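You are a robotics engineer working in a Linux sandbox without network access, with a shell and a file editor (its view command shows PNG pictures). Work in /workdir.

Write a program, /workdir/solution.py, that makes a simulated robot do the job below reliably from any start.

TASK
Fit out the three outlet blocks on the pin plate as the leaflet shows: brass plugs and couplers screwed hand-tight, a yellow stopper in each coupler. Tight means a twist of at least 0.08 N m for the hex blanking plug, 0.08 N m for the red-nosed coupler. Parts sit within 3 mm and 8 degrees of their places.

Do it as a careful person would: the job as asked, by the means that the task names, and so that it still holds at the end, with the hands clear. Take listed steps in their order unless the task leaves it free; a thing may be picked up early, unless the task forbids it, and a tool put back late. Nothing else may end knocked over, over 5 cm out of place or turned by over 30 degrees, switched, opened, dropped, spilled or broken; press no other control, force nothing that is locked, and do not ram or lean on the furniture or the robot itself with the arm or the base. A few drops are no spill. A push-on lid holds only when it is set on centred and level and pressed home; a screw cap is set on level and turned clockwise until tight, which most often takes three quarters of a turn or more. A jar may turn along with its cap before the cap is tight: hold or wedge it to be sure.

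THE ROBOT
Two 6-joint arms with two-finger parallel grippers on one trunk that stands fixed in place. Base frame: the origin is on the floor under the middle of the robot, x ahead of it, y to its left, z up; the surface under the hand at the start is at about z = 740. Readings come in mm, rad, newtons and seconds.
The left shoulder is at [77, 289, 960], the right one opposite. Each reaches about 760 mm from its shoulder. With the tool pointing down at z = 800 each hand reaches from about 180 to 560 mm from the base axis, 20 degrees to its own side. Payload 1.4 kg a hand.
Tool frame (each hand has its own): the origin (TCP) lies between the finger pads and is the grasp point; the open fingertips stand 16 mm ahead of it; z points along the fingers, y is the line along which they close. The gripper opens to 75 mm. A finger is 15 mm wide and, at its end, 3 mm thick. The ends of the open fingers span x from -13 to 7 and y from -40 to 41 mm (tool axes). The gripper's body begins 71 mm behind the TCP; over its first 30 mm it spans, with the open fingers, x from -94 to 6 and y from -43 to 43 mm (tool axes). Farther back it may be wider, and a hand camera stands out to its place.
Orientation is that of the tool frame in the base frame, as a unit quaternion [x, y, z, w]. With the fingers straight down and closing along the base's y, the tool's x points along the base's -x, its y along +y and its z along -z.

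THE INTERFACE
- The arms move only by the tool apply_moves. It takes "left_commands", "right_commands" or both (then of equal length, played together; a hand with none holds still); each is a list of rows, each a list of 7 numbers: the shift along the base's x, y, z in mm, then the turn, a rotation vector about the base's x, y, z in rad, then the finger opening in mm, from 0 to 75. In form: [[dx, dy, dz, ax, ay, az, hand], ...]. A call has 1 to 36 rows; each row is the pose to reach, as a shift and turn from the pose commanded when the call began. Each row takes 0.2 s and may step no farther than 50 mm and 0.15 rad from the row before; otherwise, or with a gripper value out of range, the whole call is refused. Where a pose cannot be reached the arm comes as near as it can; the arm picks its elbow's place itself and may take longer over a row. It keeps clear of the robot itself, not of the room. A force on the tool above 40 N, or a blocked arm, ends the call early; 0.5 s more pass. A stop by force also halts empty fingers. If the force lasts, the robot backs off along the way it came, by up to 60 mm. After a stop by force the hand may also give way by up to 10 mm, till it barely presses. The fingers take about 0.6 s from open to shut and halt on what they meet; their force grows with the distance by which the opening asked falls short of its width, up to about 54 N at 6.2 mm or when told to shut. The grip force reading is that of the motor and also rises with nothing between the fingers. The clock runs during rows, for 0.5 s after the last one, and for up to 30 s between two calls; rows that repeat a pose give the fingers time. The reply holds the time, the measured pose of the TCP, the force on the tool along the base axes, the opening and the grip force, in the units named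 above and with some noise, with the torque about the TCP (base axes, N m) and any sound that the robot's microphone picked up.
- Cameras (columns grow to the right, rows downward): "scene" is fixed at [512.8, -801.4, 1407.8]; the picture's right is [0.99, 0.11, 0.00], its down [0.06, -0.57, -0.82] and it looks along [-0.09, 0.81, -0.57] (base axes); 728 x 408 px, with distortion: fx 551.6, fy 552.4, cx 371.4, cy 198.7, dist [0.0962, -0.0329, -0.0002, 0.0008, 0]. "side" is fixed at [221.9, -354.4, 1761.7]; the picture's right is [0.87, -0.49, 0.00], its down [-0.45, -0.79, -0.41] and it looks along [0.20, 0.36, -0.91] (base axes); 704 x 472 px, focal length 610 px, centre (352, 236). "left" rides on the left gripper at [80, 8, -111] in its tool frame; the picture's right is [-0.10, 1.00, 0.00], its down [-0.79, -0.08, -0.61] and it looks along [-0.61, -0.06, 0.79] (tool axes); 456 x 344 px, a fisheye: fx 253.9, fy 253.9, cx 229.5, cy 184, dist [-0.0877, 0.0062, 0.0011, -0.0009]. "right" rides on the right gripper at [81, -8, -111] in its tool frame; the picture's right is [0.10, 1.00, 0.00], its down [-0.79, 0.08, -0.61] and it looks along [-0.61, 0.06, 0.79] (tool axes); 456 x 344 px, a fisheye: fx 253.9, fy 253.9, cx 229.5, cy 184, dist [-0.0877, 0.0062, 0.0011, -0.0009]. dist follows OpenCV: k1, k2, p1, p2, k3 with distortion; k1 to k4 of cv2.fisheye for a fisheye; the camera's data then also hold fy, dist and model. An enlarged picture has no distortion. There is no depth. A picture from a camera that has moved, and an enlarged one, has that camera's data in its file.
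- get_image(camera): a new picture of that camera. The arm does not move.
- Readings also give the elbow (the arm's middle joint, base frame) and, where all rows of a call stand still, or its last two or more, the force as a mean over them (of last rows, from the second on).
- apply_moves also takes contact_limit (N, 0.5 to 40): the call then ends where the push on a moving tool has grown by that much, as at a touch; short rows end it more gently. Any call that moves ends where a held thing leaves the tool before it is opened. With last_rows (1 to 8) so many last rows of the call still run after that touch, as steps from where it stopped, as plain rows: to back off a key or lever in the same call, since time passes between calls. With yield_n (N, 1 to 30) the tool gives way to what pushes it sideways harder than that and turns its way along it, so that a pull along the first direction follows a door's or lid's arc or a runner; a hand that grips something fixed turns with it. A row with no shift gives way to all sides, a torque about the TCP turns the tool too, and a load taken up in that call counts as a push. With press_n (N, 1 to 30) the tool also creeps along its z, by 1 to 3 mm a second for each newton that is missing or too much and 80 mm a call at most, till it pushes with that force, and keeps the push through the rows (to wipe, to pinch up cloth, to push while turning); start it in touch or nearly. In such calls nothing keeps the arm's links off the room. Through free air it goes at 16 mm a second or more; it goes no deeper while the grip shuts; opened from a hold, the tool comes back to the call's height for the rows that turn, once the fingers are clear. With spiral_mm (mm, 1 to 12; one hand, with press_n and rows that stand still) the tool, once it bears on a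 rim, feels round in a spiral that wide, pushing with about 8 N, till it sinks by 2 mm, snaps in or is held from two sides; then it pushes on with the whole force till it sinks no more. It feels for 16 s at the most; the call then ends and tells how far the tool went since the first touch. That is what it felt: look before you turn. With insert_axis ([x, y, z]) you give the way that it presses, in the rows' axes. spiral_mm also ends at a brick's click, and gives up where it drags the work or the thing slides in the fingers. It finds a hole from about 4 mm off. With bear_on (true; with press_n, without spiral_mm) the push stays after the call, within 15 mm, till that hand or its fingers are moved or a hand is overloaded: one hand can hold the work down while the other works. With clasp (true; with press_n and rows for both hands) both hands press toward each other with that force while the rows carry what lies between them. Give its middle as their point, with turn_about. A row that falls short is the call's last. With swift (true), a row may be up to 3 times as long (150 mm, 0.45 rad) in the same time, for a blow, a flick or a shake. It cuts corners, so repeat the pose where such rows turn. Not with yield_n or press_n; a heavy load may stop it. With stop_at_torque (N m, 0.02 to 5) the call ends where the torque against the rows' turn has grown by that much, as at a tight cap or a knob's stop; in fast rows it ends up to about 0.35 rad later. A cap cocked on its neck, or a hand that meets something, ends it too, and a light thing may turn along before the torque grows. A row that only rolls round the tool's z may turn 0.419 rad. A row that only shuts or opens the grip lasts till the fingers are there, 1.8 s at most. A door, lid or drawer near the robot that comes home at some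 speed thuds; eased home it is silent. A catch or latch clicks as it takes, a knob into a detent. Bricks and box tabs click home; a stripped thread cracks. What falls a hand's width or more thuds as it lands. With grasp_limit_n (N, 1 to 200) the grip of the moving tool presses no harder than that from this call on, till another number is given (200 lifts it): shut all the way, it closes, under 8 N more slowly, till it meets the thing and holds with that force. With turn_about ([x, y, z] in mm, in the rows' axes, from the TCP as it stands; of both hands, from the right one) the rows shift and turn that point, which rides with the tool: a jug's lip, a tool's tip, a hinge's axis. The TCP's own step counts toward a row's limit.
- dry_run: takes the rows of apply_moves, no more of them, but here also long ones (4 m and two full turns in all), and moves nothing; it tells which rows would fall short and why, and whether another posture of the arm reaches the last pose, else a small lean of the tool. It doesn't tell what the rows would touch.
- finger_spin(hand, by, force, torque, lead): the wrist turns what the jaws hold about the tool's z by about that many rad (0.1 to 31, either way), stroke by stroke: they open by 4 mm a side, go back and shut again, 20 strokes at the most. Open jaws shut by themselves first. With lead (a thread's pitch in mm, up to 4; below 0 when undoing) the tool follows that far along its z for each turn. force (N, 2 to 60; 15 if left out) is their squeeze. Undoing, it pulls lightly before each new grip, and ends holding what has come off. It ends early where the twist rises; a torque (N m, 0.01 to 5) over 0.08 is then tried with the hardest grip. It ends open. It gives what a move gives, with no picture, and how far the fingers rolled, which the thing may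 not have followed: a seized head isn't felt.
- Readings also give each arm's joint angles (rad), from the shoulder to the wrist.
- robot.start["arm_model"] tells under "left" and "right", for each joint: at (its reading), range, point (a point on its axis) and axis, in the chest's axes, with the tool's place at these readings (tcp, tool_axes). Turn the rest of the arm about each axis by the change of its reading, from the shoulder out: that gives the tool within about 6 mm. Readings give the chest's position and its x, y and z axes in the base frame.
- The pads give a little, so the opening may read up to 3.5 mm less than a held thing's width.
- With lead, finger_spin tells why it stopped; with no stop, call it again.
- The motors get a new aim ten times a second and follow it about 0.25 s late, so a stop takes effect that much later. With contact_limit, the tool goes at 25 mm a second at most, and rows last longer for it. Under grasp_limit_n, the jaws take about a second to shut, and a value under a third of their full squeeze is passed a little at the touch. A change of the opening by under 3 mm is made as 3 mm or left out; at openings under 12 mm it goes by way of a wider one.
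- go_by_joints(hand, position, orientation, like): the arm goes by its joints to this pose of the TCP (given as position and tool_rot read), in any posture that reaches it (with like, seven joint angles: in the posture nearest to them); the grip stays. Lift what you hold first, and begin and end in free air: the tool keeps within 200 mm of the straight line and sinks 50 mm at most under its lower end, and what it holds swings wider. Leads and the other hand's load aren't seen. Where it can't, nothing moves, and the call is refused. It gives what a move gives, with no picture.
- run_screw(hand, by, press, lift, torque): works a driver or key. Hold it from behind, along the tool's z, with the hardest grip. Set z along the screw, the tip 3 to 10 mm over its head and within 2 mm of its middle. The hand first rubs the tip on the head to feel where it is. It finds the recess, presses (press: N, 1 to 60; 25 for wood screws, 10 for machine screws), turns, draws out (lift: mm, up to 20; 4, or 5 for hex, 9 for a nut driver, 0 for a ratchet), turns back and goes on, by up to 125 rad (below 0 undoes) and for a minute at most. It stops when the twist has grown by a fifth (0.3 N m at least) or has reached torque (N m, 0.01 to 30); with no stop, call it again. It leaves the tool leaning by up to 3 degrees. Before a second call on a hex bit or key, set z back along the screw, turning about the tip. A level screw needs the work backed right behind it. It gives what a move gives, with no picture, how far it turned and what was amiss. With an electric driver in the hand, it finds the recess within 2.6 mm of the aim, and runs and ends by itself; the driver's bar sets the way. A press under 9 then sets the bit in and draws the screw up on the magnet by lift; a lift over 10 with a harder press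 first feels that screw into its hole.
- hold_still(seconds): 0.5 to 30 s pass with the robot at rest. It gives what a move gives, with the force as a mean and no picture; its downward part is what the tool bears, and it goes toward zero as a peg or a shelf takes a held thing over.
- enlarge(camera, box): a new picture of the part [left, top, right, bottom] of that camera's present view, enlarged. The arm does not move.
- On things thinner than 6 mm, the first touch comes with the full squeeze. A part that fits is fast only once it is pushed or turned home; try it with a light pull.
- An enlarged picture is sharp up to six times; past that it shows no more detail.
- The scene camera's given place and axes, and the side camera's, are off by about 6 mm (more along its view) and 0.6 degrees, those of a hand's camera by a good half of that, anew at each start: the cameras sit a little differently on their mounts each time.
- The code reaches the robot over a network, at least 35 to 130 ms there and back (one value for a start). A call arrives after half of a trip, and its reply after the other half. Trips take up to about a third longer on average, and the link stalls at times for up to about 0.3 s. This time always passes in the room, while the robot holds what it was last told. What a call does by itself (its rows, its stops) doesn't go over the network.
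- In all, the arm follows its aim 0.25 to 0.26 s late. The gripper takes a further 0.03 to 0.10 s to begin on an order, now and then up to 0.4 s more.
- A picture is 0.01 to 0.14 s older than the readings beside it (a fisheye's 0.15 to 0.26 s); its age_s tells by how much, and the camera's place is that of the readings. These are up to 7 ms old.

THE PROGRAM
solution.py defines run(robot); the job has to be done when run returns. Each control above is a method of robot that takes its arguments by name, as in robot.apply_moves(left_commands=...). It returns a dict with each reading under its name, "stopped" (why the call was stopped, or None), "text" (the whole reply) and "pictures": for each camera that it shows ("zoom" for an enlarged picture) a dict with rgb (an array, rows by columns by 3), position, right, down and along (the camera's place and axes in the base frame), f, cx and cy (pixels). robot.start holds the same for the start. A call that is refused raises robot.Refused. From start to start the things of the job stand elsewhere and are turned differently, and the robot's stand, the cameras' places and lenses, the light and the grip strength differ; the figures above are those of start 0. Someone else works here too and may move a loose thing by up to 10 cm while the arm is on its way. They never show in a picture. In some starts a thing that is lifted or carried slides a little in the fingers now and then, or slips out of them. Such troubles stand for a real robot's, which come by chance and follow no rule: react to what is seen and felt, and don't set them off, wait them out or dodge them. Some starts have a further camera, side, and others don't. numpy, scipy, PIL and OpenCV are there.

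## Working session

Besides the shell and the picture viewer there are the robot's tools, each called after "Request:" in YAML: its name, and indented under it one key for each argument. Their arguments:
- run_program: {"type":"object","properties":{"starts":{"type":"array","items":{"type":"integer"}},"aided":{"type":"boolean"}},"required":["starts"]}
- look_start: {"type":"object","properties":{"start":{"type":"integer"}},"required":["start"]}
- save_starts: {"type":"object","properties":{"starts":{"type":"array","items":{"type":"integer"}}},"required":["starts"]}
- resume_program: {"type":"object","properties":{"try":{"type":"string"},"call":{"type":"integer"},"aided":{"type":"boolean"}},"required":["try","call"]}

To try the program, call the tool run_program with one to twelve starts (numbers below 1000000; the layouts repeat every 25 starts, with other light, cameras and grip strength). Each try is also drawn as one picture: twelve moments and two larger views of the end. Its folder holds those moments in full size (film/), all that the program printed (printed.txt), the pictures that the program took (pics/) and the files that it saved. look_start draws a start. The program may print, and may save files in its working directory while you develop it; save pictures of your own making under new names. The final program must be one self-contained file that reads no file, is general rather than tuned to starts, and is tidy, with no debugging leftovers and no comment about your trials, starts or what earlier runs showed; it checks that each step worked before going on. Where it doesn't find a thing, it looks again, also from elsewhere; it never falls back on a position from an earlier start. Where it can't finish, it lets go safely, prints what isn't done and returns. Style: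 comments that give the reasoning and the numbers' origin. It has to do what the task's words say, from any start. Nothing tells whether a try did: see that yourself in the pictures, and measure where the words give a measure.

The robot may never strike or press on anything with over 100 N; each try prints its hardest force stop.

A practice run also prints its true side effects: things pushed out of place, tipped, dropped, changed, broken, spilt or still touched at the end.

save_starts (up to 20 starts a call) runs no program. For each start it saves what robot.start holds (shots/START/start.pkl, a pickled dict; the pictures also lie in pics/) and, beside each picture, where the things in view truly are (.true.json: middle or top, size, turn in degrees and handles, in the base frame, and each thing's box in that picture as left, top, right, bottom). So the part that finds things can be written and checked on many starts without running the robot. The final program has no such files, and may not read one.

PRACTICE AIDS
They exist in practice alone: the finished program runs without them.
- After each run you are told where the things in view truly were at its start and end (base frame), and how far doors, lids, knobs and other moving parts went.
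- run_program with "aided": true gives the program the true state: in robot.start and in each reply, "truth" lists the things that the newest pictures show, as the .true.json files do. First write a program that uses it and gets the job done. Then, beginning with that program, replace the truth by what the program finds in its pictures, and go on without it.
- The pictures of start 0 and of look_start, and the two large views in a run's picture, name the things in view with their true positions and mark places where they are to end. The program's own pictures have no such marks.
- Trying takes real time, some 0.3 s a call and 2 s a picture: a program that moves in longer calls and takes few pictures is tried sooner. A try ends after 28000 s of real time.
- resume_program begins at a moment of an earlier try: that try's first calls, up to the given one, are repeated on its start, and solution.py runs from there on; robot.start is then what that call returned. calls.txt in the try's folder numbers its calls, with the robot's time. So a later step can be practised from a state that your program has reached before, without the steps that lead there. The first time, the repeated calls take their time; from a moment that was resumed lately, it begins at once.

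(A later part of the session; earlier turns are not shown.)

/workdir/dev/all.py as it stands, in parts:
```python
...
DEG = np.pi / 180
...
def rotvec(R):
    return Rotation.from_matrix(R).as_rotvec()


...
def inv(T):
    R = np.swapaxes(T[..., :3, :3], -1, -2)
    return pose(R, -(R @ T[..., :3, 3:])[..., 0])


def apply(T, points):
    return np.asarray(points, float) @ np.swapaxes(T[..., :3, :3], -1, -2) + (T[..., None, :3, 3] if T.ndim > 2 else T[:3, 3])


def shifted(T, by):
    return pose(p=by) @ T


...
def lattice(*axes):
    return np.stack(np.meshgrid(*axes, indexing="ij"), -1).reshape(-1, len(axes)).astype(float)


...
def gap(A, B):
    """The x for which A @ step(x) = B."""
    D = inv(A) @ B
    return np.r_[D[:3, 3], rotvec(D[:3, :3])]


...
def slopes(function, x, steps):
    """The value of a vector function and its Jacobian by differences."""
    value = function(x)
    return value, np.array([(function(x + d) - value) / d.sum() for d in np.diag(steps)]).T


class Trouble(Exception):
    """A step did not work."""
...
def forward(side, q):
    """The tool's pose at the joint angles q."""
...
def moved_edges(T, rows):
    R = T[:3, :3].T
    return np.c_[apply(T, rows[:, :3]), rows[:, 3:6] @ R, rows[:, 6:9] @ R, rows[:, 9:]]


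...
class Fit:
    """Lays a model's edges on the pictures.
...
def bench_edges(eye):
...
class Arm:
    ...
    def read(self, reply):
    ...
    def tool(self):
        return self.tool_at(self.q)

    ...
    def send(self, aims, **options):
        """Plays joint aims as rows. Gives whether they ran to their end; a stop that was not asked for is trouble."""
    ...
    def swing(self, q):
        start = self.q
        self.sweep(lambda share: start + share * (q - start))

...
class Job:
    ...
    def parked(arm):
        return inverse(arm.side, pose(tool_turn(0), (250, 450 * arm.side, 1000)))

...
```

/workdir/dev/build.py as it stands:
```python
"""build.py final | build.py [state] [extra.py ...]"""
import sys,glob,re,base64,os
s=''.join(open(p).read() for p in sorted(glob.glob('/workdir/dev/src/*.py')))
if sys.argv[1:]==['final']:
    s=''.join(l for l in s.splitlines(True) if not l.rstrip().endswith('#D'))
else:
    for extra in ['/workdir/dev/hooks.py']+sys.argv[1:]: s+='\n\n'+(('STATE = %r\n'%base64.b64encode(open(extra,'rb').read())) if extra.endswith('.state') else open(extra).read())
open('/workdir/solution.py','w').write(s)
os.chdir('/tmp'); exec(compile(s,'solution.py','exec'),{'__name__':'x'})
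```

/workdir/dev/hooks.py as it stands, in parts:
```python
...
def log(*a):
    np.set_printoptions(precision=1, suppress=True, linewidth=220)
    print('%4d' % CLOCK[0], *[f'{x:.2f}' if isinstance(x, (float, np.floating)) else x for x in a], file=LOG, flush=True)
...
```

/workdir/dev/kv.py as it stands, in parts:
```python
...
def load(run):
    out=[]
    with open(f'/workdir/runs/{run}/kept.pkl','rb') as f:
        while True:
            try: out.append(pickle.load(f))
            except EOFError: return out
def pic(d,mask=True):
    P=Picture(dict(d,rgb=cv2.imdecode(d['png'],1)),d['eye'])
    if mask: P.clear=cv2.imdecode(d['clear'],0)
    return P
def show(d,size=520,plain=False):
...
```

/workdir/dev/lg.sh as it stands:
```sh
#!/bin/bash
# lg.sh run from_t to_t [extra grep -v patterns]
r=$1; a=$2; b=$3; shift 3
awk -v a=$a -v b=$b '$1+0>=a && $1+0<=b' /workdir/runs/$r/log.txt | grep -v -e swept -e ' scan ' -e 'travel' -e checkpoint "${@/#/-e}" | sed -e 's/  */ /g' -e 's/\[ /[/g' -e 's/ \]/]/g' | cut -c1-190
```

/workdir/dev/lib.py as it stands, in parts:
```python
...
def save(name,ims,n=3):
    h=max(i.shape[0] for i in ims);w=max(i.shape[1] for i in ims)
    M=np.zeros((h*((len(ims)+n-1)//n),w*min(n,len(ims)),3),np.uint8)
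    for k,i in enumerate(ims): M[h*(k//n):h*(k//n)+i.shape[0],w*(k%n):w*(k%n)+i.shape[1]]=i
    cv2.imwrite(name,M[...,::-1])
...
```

```bash
cd /workdir && dev/lg.sh 028_start33 614 800 locate gauge | cut -c1-150 | head -90
```

```text
 614 inspect 0.32 [-0.1 0.2 0.2] slant 0.73 plug at [29.7 0.2 793.2] tilt 0 dir 104 | true plug off [-0.3 -0.8 1.2] yaw -136 tilt 0
 614 SLOT 5 the plug of the right outlet
 614 pick right cost 0.15 plug at [0.1 -285.4 763.6] tilt 2 dir 30 | true plug off [0.1 -0.4 0.6] yaw -90 tilt 0 yaw -60 lean 10 cant -0 pinch [-0. 0.
 626 again [0.44, 0.44] plug at [0. -285.6 763.3] tilt 1 dir 30 | true plug off [0. -0.6 0.3] yaw -90 tilt 0 moved [-0.1 -0.1 -0.3]
 626 take cost 0.15 yaw -60 lean 10 cant -0 pinch [-0. 0. 18.] axis [-0.2 0. -1.]
 628 again [0.44] plug at [-0.2 -285.2 763.5] tilt 0 dir 30 | true plug off [-0.2 -0.2 0.5] yaw -90 tilt 0 moved [-0.2 0.3 0.2]
 631 at grasp [-1.4 -4.9 -4.9]
 633 shut [-2.1 -1.2 -5.] w 18.50
 636 release cost 2.56 True
 636 fit the plug of the right outlet right yaw 105 lean 9 cant -0
 650 register [4.6 1.7 12.4] tilt [-0. 1.4] yaw -164.22
 654 register [4.4 3.1 1.4] tilt [-0. 0.7] yaw -164.01
 656 slide 1 [4.2 3. 1.3]
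 657 slide 1.50 [4. 2.3 1.3]
 658 slide 2 [2.8 1.9 1.1]
 660 slide 2.60 [1.6 1.1 0.9]
 661 slide 3.20 [-2.2 -3.2 -1.7]
 663 register [-0.2 -1.4 -1.7] tilt [1.3 1.7] yaw -163.85
 664 slide 1 [0.6 0.7 -1.9]
 665 slide 1.50 [0.7 1. -1.8]
 667 slide 2 [0.6 1.1 -1.9]
 668 slide 2.60 [1. 1.4 -1.7]
 669 register [-0.1 -1.2 -2.] tilt [1.2 1.4] yaw -163.65
 671 slide 1 [-0.4 -0.2 -2.2]
 672 register [-0.3 -1.2 -2.] tilt [1.5 1.5] yaw -163.74
 674 slide 1 [-0.4 -0.3 -1.8]
 675 slide 1.50 [-0.5 0.1 -1.9]
 676 slide 2 [-0.4 0.4 -2.1]
 678 register [-0.3 -1.2 -1.9] tilt [1.5 1.5] yaw -163.56
 679 slide 1 [-0.4 -0.2 -1.7]
 681 slide 1.50 [-0.4 0.1 -2.1]
 682 register [-0.3 -1.3 -1.8] tilt [1.4 1.6] yaw -163.76
 684 slide 1 [-0.6 0. -1.6]
 685 slide 1.50 [-0.6 0.3 -1.8]
 686 slide 2 [-0.5 0.5 -1.8]
 688 slide 2.60 [-0.5 0.8 -1.9]
 689 slide 3.20 [-0.5 1.1 -1.7]
 690 slide 4.20 [-0.5 1.5 -1.7]
 692 TROUBLE the plug of the right outlet did not go in
 696 release cost 2.65 False
 704 put plug at [84. -258. 769.1] tilt 0 dir 105 | true plug off [-2. -4. -62.9] yaw -14 tilt 0 yaw 15 lean 8 cant 0
 710 down [3.8 2.7 0.3] [-1.1 -0.2 -0.3]
 717 again [0.39, 0.39] plug at [89.5 -253.3 769.2] tilt 0 dir 47 | true plug off [0.5 -0.3 0.2] yaw -14 tilt 0 moved [0.5 0.6 0.2]
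 717 pick right cost 0.13 plug at [89.5 -253.3 769.2] tilt 0 dir 47 | true plug off [0.5 -0.3 0.2] yaw -14 tilt 0 yaw 17 lean 10 cant -0 pinch [-0. 0.
 721 again [0.35, 0.36] plug at [89.4 -253.4 769.5] tilt 1 dir 46 | true plug off [0.4 -0.4 0.5] yaw -14 tilt 0 moved [-0.1 -0. 0.3]
 721 take cost 0.13 yaw 16 lean 10 cant -0 pinch [-0. 0. 18.] axis [-0.2 0. -1.]
 723 again [0.43] plug at [89.3 -253.4 769.6] tilt 1 dir 46 | true plug off [0.3 -0.4 0.6] yaw -14 tilt 0 moved [-0.1 -0. 0.1]
 726 at grasp [4.4 -1.9 -0.7]
 728 shut [2.5 -1.6 -3.2] w 18.20
 731 release cost 0.47 True
 731 fit the plug of the right outlet right yaw 75 lean 10 cant 0
 739 register [2.1 0.4 13.4] tilt [0.3 1.] yaw 165.71
 742 register [1.7 1.9 0.9] tilt [-0. 0.3] yaw 165.72
 744 slide 1 [1.8 1. 0.4]
 745 slide 1.50 [-1. -1.9 -2.1]
 747 register [-0.3 -0.8 -2.2] tilt [-0.1 0.7] yaw 165.77
 751 stroke 0 True [0. 120.] height 4.06 [0.7 -1. 5.3] w 17.80 T [-1.5 1.5 0.7] lag [0.5 1.1 -0.8 2.6 0.9 1.7]
 765 stroke 1 True [0. 120.] height 3.61 [2.6 -1.9 6.7] w 18.20 T [-1.9 1.5 0.5] lag [0.3 1.5 -1. 2.2 0.5 1.4]
 779 stroke 2 True [0. 120.] height 3.17 [0.8 -0.1 3.3] w 18.20 T [-1. 0.9 0.3] lag [0.1 1.2 -1.2 2.6 0.8 1.]
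 793 stroke 3 True [0. 120.] height 2.73 [1.1 -0.6 4.] w 18.20 T [-0.6 1.6 0.5] lag [0.1 1.2 -0.9 2.3 0.8 1.4]
```

```bash
cd /workdir && grep -e "swept right" -e '!!' runs/028_start33/log.txt | awk '$1+0>=170 && $1+0<=1120' | sed -e 's/  */ /g' -e 's/\[ /[/g' -e 's/; the commanded.*//' -e 's/ t [0-9.]*$//' | cut -c1-130 | head -50; grep -h -e "at grasp" runs/028_start33/log.txt | sed -e 's/  */ /g' | tr '\n' ' '
```

```text
 381 !! stopped in row 3 (left hand): the torque grew by the amount asked
 387 !! stopped in row 2 (left hand): the torque grew by the amount asked
 407 swept right q [22. 37. 85. 37. 90. 14.] short [0.4 -1.2 1.3 -0.6 1. 0.5]
 424 swept right q [39. 7. 127. 37. 68. -66.] short [-0.1 -1.1 0.5 -0.6 -0.5 0.6]
 445 swept right q [-32. 2. 99. 80. 90. -33.] short [-0.4 -0.3 -0.1 -0. 0.3 -0.1]
 600 !! stopped in row 3 (left hand): the torque grew by the amount asked
 606 !! stopped in row 2 (left hand): the torque grew by the amount asked
 626 swept right q [16. 12. 122. 40. 95. 74.] short [0.4 -0.3 -1.1 2.7 1.2 1.2]
 648 swept right q [45. 39. 75. 60. 78. -61.] short [0.2 -1.7 1.8 -1.3 0. 1.2]
 704 swept right q [17. 32. 93. 45. 84. 2.] short [0.3 -1.5 0.9 0.3 1.4 0.8]
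 721 swept right q [18. 31. 93. 44. 85. 0.] short [0.3 -0.8 0.3 0.6 0.9 0.6]
 736 swept right q [44. 39. 74. 57. 80. -31.] short [0.2 -1. 1.3 -1.2 0.3 0.7]
 877 !! stopped in row 3 (right hand): the torque grew by the amount asked
 883 !! stopped in row 2 (right hand): the torque grew by the amount asked
 891 swept right q [26. 37. 71. 58. 79. -32.] short [-0.1 1.8 -1.6 0.5 -0.8 -1.4]
 898 swept right q [-0. 10. 145. -22. 82. -4.] short [0. -0.6 -0.7 1.7 0.6 -0.5]
 916 swept right q [6. 38. 99. 47. 43. 79.] short [-0.3 1.3 -2.3 3.5 -0.6 -2. ]
 937 swept right q [-32. 1. 100. 79. 90. -32.] short [-0.5 0.8 -1.5 1.1 0.2 -0.8]
1100 !! stopped in row 3 (left hand): the torque grew by the amount asked
1105 !! stopped in row 3 (left hand): the torque grew by the amount asked
 76 at grasp [-1. 1.4 0.3]  117 at grasp [0.8 0.6 0.7]  157 at grasp [-2.2 -0.3 -0.9]  198 at grasp [ 0.3 -0.2 0.3]  238 at grasp [0.3 1. 1.4]  412 at grasp [ 2.4 -1.3 -2.6]  457 at grasp [-0.6 -0.3 1. ]  631 at grasp [-1.4 -4.9 -4.9]  726 at grasp [ 4.4 -1.9 -0.7]  903 at grasp [-0.9 -1.7 0.5]  949 at grasp [ 2.1 -2.2 -0. ] 1129 at grasp [ 0.2 -1. 1.8] 1169 at grasp [-0.2 -1.2 -0.9] 1214 at grasp [0.3 0.6 0. ] 1410 at grasp [-0.5 1.9 -0.5] 1449 at grasp [-0.6 0.6 0.5] 
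```

```bash
cd /workdir && for r in 028_start33 028_start30 026_start35; do echo $r; grep -e "swept left" -e '!!' runs/$r/log.txt | grep -A4 '!!' | sed -e 's/  */ /g' -e 's/\[ /[/g' -e 's/; the commanded.*//' -e 's/ t [0-9.]*$//' -e 's/stopped in row//' -e 's/by the amount asked//' | cut -c1-110 | head -26; done
```

```text
028_start33
 381 !!  3 (left hand): the torque grew 
 387 !!  2 (left hand): the torque grew 
 395 swept left q [35. 13. 111. 40. 116. 61.] short [-0.1 0.2 -0.1 0.1 0.3 0.6]
 402 swept left q [-32. 1. 99. 80. 90. -33.] short [-0.2 0.4 -0.4 0.4 -0.1 0.3]
 452 swept left q [63. 44. 69. 54. 88. -12.] short [0. 0.5 -0.3 0.8 0.2 0. ]
 469 swept left q [34. 26. 94. 52. 98. 49.] short [-0.3 -0.3 0.3 -0.2 -0.5 -0.1]
 600 !!  3 (left hand): the torque grew 
 606 !!  2 (left hand): the torque grew 
 614 swept left q [50. 25. 95. 39. 111. 46.] short [0.1 -0.3 0.6 -1. 0.4 0.3]
 622 swept left q [-32. 1. 99. 80. 90. -33.] short [-0.2 0.5 -0.2 -0.1 0.3 0.2]
 877 !!  3 (right hand): the torque grew 
 883 !!  2 (right hand): the torque grew 
 944 swept left q [48. 48. 61. 44. 88. -5.] short [0.2 -0.1 0.2 -0.3 -0. 0.2]
 962 swept left q [26. 24. 94. 59. 116. 85.] short [0.3 -0.9 0.9 -0.7 0.3 0.3]
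1100 !!  3 (left hand): the torque grew 
1105 !!  3 (left hand): the torque grew 
1112 swept left q [25. 18. 105. 52. 119. 83.] short [-0.1 0.2 -0.1 0.2 0.3 0.5]
1123 swept left q [30. 49. 65. 53. 80. -45.] short [0.1 0.3 -0.4 0.5 -0.3 -0.4]
1139 swept left q [1. 12. 123. 40. 86. -60.] short [-0. 0.3 -0.4 0.7 0.1 0.4]
1164 swept left q [-34. 12. 137. 32. 63. 86.] short [-0.2 0. 0.4 -0.3 -0.3 -0.1]
--
1363 !!  3 (left hand): the torque grew 
1369 !!  3 (left hand): the torque grew 
1376 swept left q [41. 18. 101. 54. 104. 70.] short [-0.1 0.2 -0.5 0.1 0.4 -0. ]
1385 swept left q [24. 50. 66. 47. 81. -32.] short [0.1 -0.3 0.6 -0.6 0.3 -0.2]
1395 swept left q [19. 34. 79. 51. 95. 19.] short [0.1 -0.2 -0.5 0.6 0.1 -0. ]
028_start30
 158 !!  7 (left hand): the held thing left the tool
 166 swept left q [6. -10. 131. 51. 98. 32.] short [0.4 0.6 -0.3 0.3 0. 0.1]
 169 swept left q [7. 3. 135. 29. 99. 22.] short [-0.2 -0.3 -0.1 -0.4 -0.1 -0.1]
 184 swept left q [31. 52. 58. 57. 99. 26.] short [-0.2 0.1 0.2 -0.3 0. -0.2]
 208 swept left q [42. 50. 56. 57. 108. 35.] short [0.1 -0.9 0.7 -0.9 0.3 0.1]
--
 361 !!  3 (left hand): the torque grew 
 367 !!  2 (left hand): the torque grew 
 375 swept left q [20. 29. 90. 46. 112. 43.] short [0.2 -0.1 0.2 -0.2 -0.1 0.4]
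 383 swept left q [13. 71. 34. 45. 50. -50.] short [-0.2 1.3 -2.1 1.7 -0.2 0.4]
 387 swept left q [18. 55. 46. 60. 71. -42.] short [-0.1 1. -2.3 1.9 -0.3 0. ]
 395 swept left q [22. 52. 46. 76. 101. 48.] short [0.1 0.4 -1. 0.6 0.1 0.1]
--
 655 !!  3 (left hand): the torque grew 
 662 !!  3 (left hand): the torque grew 
 670 swept left q [31. 39. 69. 75. 90. 57.] short [0.1 -0.2 -0.1 0.1 -0.3 0.4]
 674 swept left q [22. 53. 45. 78. 100. 46.] short [0. 0.5 -0.1 -0.1 0.6 -0.1]
 677 swept left q [26. 57. 40. 69. 112. 48.] short [0.1 -0.1 1.1 -0.4 0.4 0.1]
 681 swept left q [23. 51. 47. 77. 101. 48.] short [-0.1 0.1 -0.6 0.4 0.2 -0.1]
026_start35
 404 !!  3 (left hand): the torque grew 
 405 !!  2 (left hand): the torque grew 
 418 swept left q [-33. 2. 99. 80. 90. -33.] short [-0.1 -0.2 -0. 0.2 0.1 0.6]
 471 swept left q [-26. 18. 129. 44. 66. 64.] short [0.1 0.2 -0.4 -0.1 -0.3 0.2]
 494 swept left q [56. 22. 128. -29. 101. 8.] short [0.1 0.5 -0.4 -0.2 0.3 -0.2]
 513 swept left q [54. 52. 55. 62. 87. -21.] short [-0.1 0.5 -0.3 -0.1 0.1 -0.2]
--
 747 !!  3 (left hand): the torque grew 
 748 !!  2 (left hand): the torque grew 
 760 swept left q [-33. 1. 99. 80. 90. -33.] short [-0.1 -0.1 -0.7 0.5 0.1 0.7]
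```

```bash
cd /workdir && for r in 028_start33 028_start30 026_start35; do echo $r; grep -e "swept right" -e '!!' runs/$r/log.txt | awk '$1+0<=640' | sed -e 's/  */ /g' -e 's/\[ /[/g' -e 's/; the commanded.*//' -e 's/ t [0-9.]*$//' -e 's/stopped in row//' -e 's/by the amount asked//' -e 's/swept right//' | cut -c1-110 | head -18; done; grep -m3 -n "stopped\|commanded" runs/028_start33/calls.txt | cut -c1-300
```

```text
028_start33
 4  q [-33. 1. 99. 80. 91. -33.] short [-0.1 0.1 0. -0.1 -0.5 -0.1]
 14  q [25. 17. 90. 73. 90. 25.] short [0.2 -0. -0.4 0.3 0.3 0.1]
 17  q [18. 41. 81. 77. 65. 44.] short [-0.1 -0.1 0.1 -0.3 -0.2 -0.2]
 25  q [49. 56. 53. 75. 58. 78.] short [0.1 -0.3 0.7 -0.2 0. 0.1]
 30  q [26. 43. 62. 73. 86. 56.] short [-0.2 0.2 -1.2 0.9 -0. -0.2]
 36  q [36. 53. 57. 64. 58. 97.] short [0. 0.5 0.2 0. -0.3 -0.1]
 44  q [-32. 2. 98. 81. 90. -33.] short [-0.2 -0.2 0.6 -0.6 0.1 0. ]
 61  q [5. 18. 100. 60. 72. -86.] short [0. -0.1 -0.6 0.2 -0.1 0.2]
 68  q [-33. 2. 98. 80. 90. -32.] short [-0.1 -0.3 0.5 -0.4 0.1 -0.2]
 381 !!  3 (left hand): the torque grew 
 387 !!  2 (left hand): the torque grew 
 407  q [22. 37. 85. 37. 90. 14.] short [0.4 -1.2 1.3 -0.6 1. 0.5]
 424  q [39. 7. 127. 37. 68. -66.] short [-0.1 -1.1 0.5 -0.6 -0.5 0.6]
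 445  q [-32. 2. 99. 80. 90. -33.] short [-0.4 -0.3 -0.1 -0. 0.3 -0.1]
 600 !!  3 (left hand): the torque grew 
 606 !!  2 (left hand): the torque grew 
 626  q [16. 12. 122. 40. 95. 74.] short [0.4 -0.3 -1.1 2.7 1.2 1.2]
028_start30
 1  q [-33. 1. 99. 80. 90. -33.] short [-0.1 0.1 -0.5 0.3 -0.1 -0.1]
 11  q [25. 17. 90. 73. 89. 26.] short [0.2 0.2 -0.4 0.3 0.7 -0.1]
 14  q [27. 36. 75. 71. 88. 30.] short [0.1 -0.1 0.2 -0.1 0.1 0.2]
 23  q [23. 48. 53. 67. 95. 25.] short [-0. 0.3 -0.4 0.3 -0.1 -0.1]
 30  q [30. 59. 49. 72. 60. 94.] short [0. -0.3 0.5 -0.7 -0. 0. ]
 38  q [-32. 1. 98. 80. 90. -32.] short [-0.3 -0.1 0.6 -0.3 -0.4 -0.3]
 158 !!  7 (left hand): the held thing left the tool
 361 !!  3 (left hand): the torque grew 
 367 !!  2 (left hand): the torque grew 
 407  q [14. 57. 60. 31. 101. 20.] short [0.1 -0.9 2. -0.6 0.2 0.1]
 425  q [60. 58. 56. 28. 70. -18.] short [0.6 0.1 -0.1 0.2 0.4 0.1]
 450  q [-32. 2. 98. 80. 90. -32.] short [-0.4 -0.7 0.8 0.1 0.1 -0.2]
026_start35
 4  q [-33. 1. 99. 80. 90. -33.] short [-0.1 0.2 0. -0.1 -0.4 -0.1]
 16  q [25. 17. 90. 73. 89. 26.] short [0.1 -0.1 -0. 0.2 0.6 -0. ]
 20  q [18. 45. 65. 77. 78. 47.] short [-0.2 -0.2 0.6 -0.3 -0.3 0.1]
 27  q [33. 55. 56. 64. 60. 93.] short [-0.2 0.5 -0.9 0.9 -0.3 -0.4]
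 32  q [26. 52. 46. 72. 100. 55.] short [0.1 -0.6 1.9 -1.4 0.1 0.2]
 41  q [-32. 1. 99. 80. 90. -33.] short [-0.2 0.3 -0.5 0.2 -0.2 -0.1]
 200  q [23. 57. 56. 29. 89. 0.] short [0.4 -0.2 0.5 -0.1 0.6 0.3]
 217  q [60. 48. 71. 24. 97. 13.] short [-0.2 0.4 -0.3 0.1 -0.3 -0.3]
 241  q [-33. 1. 99. 80. 90. -33.] short [0.1 0.3 -0.4 -0.1 -0. 0.6]
 404 !!  3 (left hand): the torque grew 
 405 !!  2 (left hand): the torque grew 
 422  q [52. 34. 106. 60. 98. -23.] short [0.3 0.4 -1.6 1. -0.3 0.2]
 441  q [63. 58. 63. 6. 69. -17.] short [-0.1 0.4 -0.6 -0. -0.5 -0.2]
 466  q [-32. 2. 99. 80. 90. -33.] short [-0.2 -0.2 -0.2 0.4 -0.4 0.2]
```

```bash
cd /workdir && cat > dev/s4.py <<'EOF'
def work(self):
    np.set_printoptions(precision=2, suppress=True)
    L, R = self.arms
    def probe(arm, tag):
        a = arm.aim.copy(); got = []
        for s in (1, -1):
            arm.send([a + s * 4 * DEG] * 2); arm.send([*np.linspace(a + s * 4 * DEG, a, 6), a, a]); got.append(arm.q - a)
        log(tag, arm.hand, 'mean', np.degrees(np.mean(got, 0)).round(2).tolist(), 'half', np.degrees((got[0] - got[1]) / 2).round(2).tolist())
    for arm in self.arms: arm.swing(self.parked(arm))
    for arm in self.arms: probe(arm, 'before')
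    for k in range(3):
        aimR = R.aim.copy(); log('right q - aim', np.degrees(R.q - R.aim).round(2).tolist())
        ok = L.send(L.aim + np.outer(np.linspace(0, (-1) ** k, 12), [0, 0, 0, 0, 0, 1]), stop_at_torque=0.02)
        if ok:
            try: L.send(L.aim + np.outer(np.linspace(0, (-1) ** k, 8), [0, .15, 0, 0, 0, 0]), contact_limit=0.5)
            except Trouble as t: log(t)
        R.read(L.reply); log('right q - aim after stop', np.degrees(R.q - R.aim).round(2).tolist())
        for arm in self.arms: probe(arm, 'after')
    raise Trouble('enough')
Job.work = work
EOF
python3 dev/build.py dev/s4.py
```

```text
(no output)
```

Request:
run_program:
  starts: [33]

```text
start 33: the program ran to its end; ended at 82 s after 41 calls; force stops 0; side effects: none; picture: runs/029_start33/film.png
truly, at the start (base frame, mm): twin-port outlet block middle [418.0, 285.0, 765.0], turned 0.0 degrees; yellow dust stopper middle [215.0, 9.0, 761.0], turned 163.0 degrees; twin-port outlet block middle [418.0, 372.0, 765.0], turned 0.0 degrees; yellow dust stopper middle [216.0, -40.0, 761.0], turned -75.0 degrees; twin-port outlet block middle [205.0, 289.0, 765.0], turned 171.0 degrees; yellow dust stopper middle [260.0, -200.0, 761.0], turned -90.0 degrees; hex blanking plug middle [345.0, -90.0, 763.0], turned -90.0 degrees; red-nosed coupler middle [482.0, 73.0, 762.0], turned -167.0 degrees; hex blanking plug middle [489.0, -121.0, 763.0], turned 37.0 degrees; red-nosed coupler middle [523.0, 91.0, 750.0], turned 31.0 degrees; hex blanking plug middle [345.0, -200.0, 763.0], turned -90.0 degrees; red-nosed coupler middle [446.0, -281.0, 749.0], turned 94.0 degrees; pin plate middle [387.0, 85.0, 762.0], turned -90.0 degrees; outlet parts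 board middle [345.0, 85.0, 749.0], turned -90.0 degrees; outlet block leaflet middle [682.0, 49.0, 873.0], turned -96.0 degrees
truly, at the end (base frame, mm): twin-port outlet block middle [418.0, 285.0, 765.0], turned 0.0 degrees; yellow dust stopper middle [215.0, 9.0, 761.0], turned 163.0 degrees; twin-port outlet block middle [418.0, 372.0, 765.0], turned 0.0 degrees; yellow dust stopper middle [216.0, -40.0, 761.0], turned -75.0 degrees; twin-port outlet block middle [205.0, 289.0, 765.0], turned 171.0 degrees; yellow dust stopper middle [260.0, -200.0, 761.0], turned -90.0 degrees; hex blanking plug middle [345.0, -90.0, 763.0], turned -90.0 degrees; red-nosed coupler middle [482.0, 73.0, 762.0], turned -167.0 degrees; hex blanking plug middle [489.0, -121.0, 763.0], turned 37.0 degrees; red-nosed coupler middle [523.0, 91.0, 750.0], turned 31.0 degrees; hex blanking plug middle [345.0, -200.0, 763.0], turned -90.0 degrees; red-nosed coupler middle [446.0, -281.0, 749.0], turned 94.0 degrees
Stopped: enough
Not done: the block of the left outlet
Not done: the block of the middle outlet
Not done: the block of the right outlet
Not done: the plug of the left outlet
Not done: the plug of the middle outlet
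Not done: the plug of the right outlet
Not done: the coupler of the left outlet
Not done: the coupler of the middle outlet
Not done: the coupler of the right outlet
Not done: the stopper of the left outlet
Not done: the stopper of the middle outlet
Not done: the stopper of the right outlet
```

```bash
cd /workdir && cut -c1-200 $(ls -d runs/029*)/log.txt
```

```text
   0 true board None
   3       swept left q [-33.   1.  99.  80.  91. -33.] short [ 0.2  0.3 -0.6  0.4 -0.6  0.1] t 3.60
   8       swept right q [-33.   1.  98.  80.  91. -33.] short [ 0.1 -0.   0.2  0.  -0.5  0.2] t 8.10
  14 before left mean [0.02, -0.16, 0.19, 0.02, -0.03, 0.05] half [-0.04, 0.38, 0.55, 0.07, 0.16, -0.1]
  21 before right mean [-0.02, 0.17, 0.03, 0.01, 0.14, 0.07] half [0.25, 0.51, 0.29, 0.19, 0.37, 0.25]
  21 right q - aim [-0.26, -0.34, -0.26, -0.18, -0.23, -0.18]
  27       !! stopped in row 3 (left hand): the force on the tool changed by as much as was asked; the commanded pose now lies on the row's line, as far along as the tool got []
  27 the arm stopped: stopped in row 3 (left hand): the force on the tool changed by as much as was asked; the commanded pose now lies on the row's line, as far along as the tool got
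  27 right q - aim after stop [-0.36, -0.36, -0.28, -0.23, -0.29, -0.16]
  33 after left mean [0.02, -0.08, -0.05, -0.05, 0.15, -0.16] half [0.3, 0.59, 0.27, 0.19, 0.49, 0.48]
  40 after right mean [-0.21, -0.31, -0.27, -0.19, -0.23, -0.06] half [-0.07, 0.6, 0.24, 0.28, 0.18, 0.1]
  40 right q - aim [-0.14, -0.91, -0.51, -0.47, -0.41, -0.16]
  46       !! stopped in row 3 (left hand): the force on the tool changed by as much as was asked; the commanded pose now lies on the row's line, as far along as the tool got []
  46 the arm stopped: stopped in row 3 (left hand): the force on the tool changed by as much as was asked; the commanded pose now lies on the row's line, as far along as the tool got
  46 right q - aim after stop [-0.17, -0.88, -0.56, -0.45, -0.41, -0.2]
  52 after left mean [-0.03, -0.33, 0.34, -0.19, -0.05, -0.2] half [0.09, 0.32, 0.37, 0.18, 0.24, 0.15]
  59 after right mean [-0.14, -0.9, -0.45, -0.47, -0.43, -0.16] half [0.33, 0.55, 0.25, 0.36, 0.43, 0.44]
  59 right q - aim [-0.47, -1.45, -0.7, -0.82, -0.86, -0.6]
  64       !! stopped in row 3 (left hand): the force on the tool changed by as much as was asked; the commanded pose now lies on the row's line, as far along as the tool got []
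  64 the arm stopped: stopped in row 3 (left hand): the force on the tool changed by as much as was asked; the commanded pose now lies on the row's line, as far along as the tool got
  64 right q - aim after stop [-0.53, -1.49, -0.7, -0.88, -0.93, -0.66]
  71 after left mean [0.09, 0.75, -0.67, 0.65, 0.17, 0.4] half [0.08, 0.57, 0.18, 0.43, 0.32, 0.13]
  78 after right mean [-0.48, -1.58, -0.45, -0.92, -0.91, -0.78] half [0.05, 0.41, 0.28, 0.07, 0.31, 0.21]
  78     travel left [0. 0. 0.] 0.00
  81       swept left q [-32.   2.  98.  80.  91. -32.] short [-0.5 -0.9  0.6 -0.2 -0.6 -0.5] t 81.90
  81 END
```

```bash
cd /workdir && cat > dev/k6.py <<'EOF'
__name__='x'; exec(open('/workdir/dev/kv.py').read())
D=load('028_start30'); ims=[]
for d in [d for d in D if d['tag']=='locate' and d['hand']=='left' and 374<d['t']<396]:
    P=pic(d); eye=P.eye; P.eye=np.eye(4); best=None
    for dx,dy in lattice([-15,0,15],[-15,0,15]):
        e=shifted(eye,np.array([dx,dy,0]))
        f=Fit([P],lambda p: moved_edges(inv(e),bench_edges(apply(e,p))),np.eye(4),np.diag(np.r_[10,10,10,np.full(3,3*DEG)]),(30,24,18,10,6,4,3))
        if best is None or f.count>best[0].count: best=f,e
    f,e=best; true_eye=e@inv(f.pose); tool=true_eye@inv(d['mount'])
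    J=slopes(lambda q: gap(forward(1,d['q']),forward(1,q)),d['q'],np.full(6,1e-4))[1]
    print(int(d['t']),np.degrees(d['q']).round(),f.count,round(f.share,2),'tool true-believed',(tool-d['tool'])[:3,3],'rot',np.degrees(rotvec(tool[:3,:3]@d['tool'][:3,:3].T)),'as joints',np.degrees(np.linalg.solve(J,gap(d['tool'],tool))))
    d['eye']=true_eye; ims.append(show(d,740))
save('/tmp/kv.png',ims[1:3],2)
EOF
python3 dev/k6.py; ls runs/028_start30/film
```

```text
375 [ 20.  29.  90.  46. 112.  43.] 203 0.77 tool true-believed [-0.17 -0.18  0.33] rot [-0.04  0.06 -0.08] as joints [ 0.   -0.01 -0.07  0.11 -0.08 -0.06]
375 [ 20.  29.  90.  46. 112.  43.] 112 0.67 tool true-believed [ 0.79 -0.88  1.52] rot [-0.05  0.47  0.02] as joints [ 0.02  0.56 -1.27  1.19 -0.16  0.12]
383 [ 13.  71.  34.  45.  50. -50.] 77 0.27 tool true-believed [11.07 10.26 -4.09] rot [2.56 0.   1.9 ] as joints [-0.45  4.82 -9.68  5.36  2.91 -0.06]
387 [ 18.  55.  46.  60.  71. -42.] 178 0.45 tool true-believed [-1.88  5.92 -1.25] rot [-0.94 -0.37  0.2 ] as joints [-0.85 -2.37  4.85 -2.95 -0.97 -0.33]
395 [ 22.  52.  46.  76. 101.  48.] 219 0.66 tool true-believed [-0.73  0.62 -0.52] rot [-0.02 -0.25  0.01] as joints [-0.02 -0.79  1.55 -1.    0.06 -0.02]
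00_0s.png
01_25s.png
02_68s.png
03_92s.png
04_119s.png
05_150s.png
06_214s.png
07_277s.png
08_352s.png
09_450s.png
10_628s.png
11_728s.png
```

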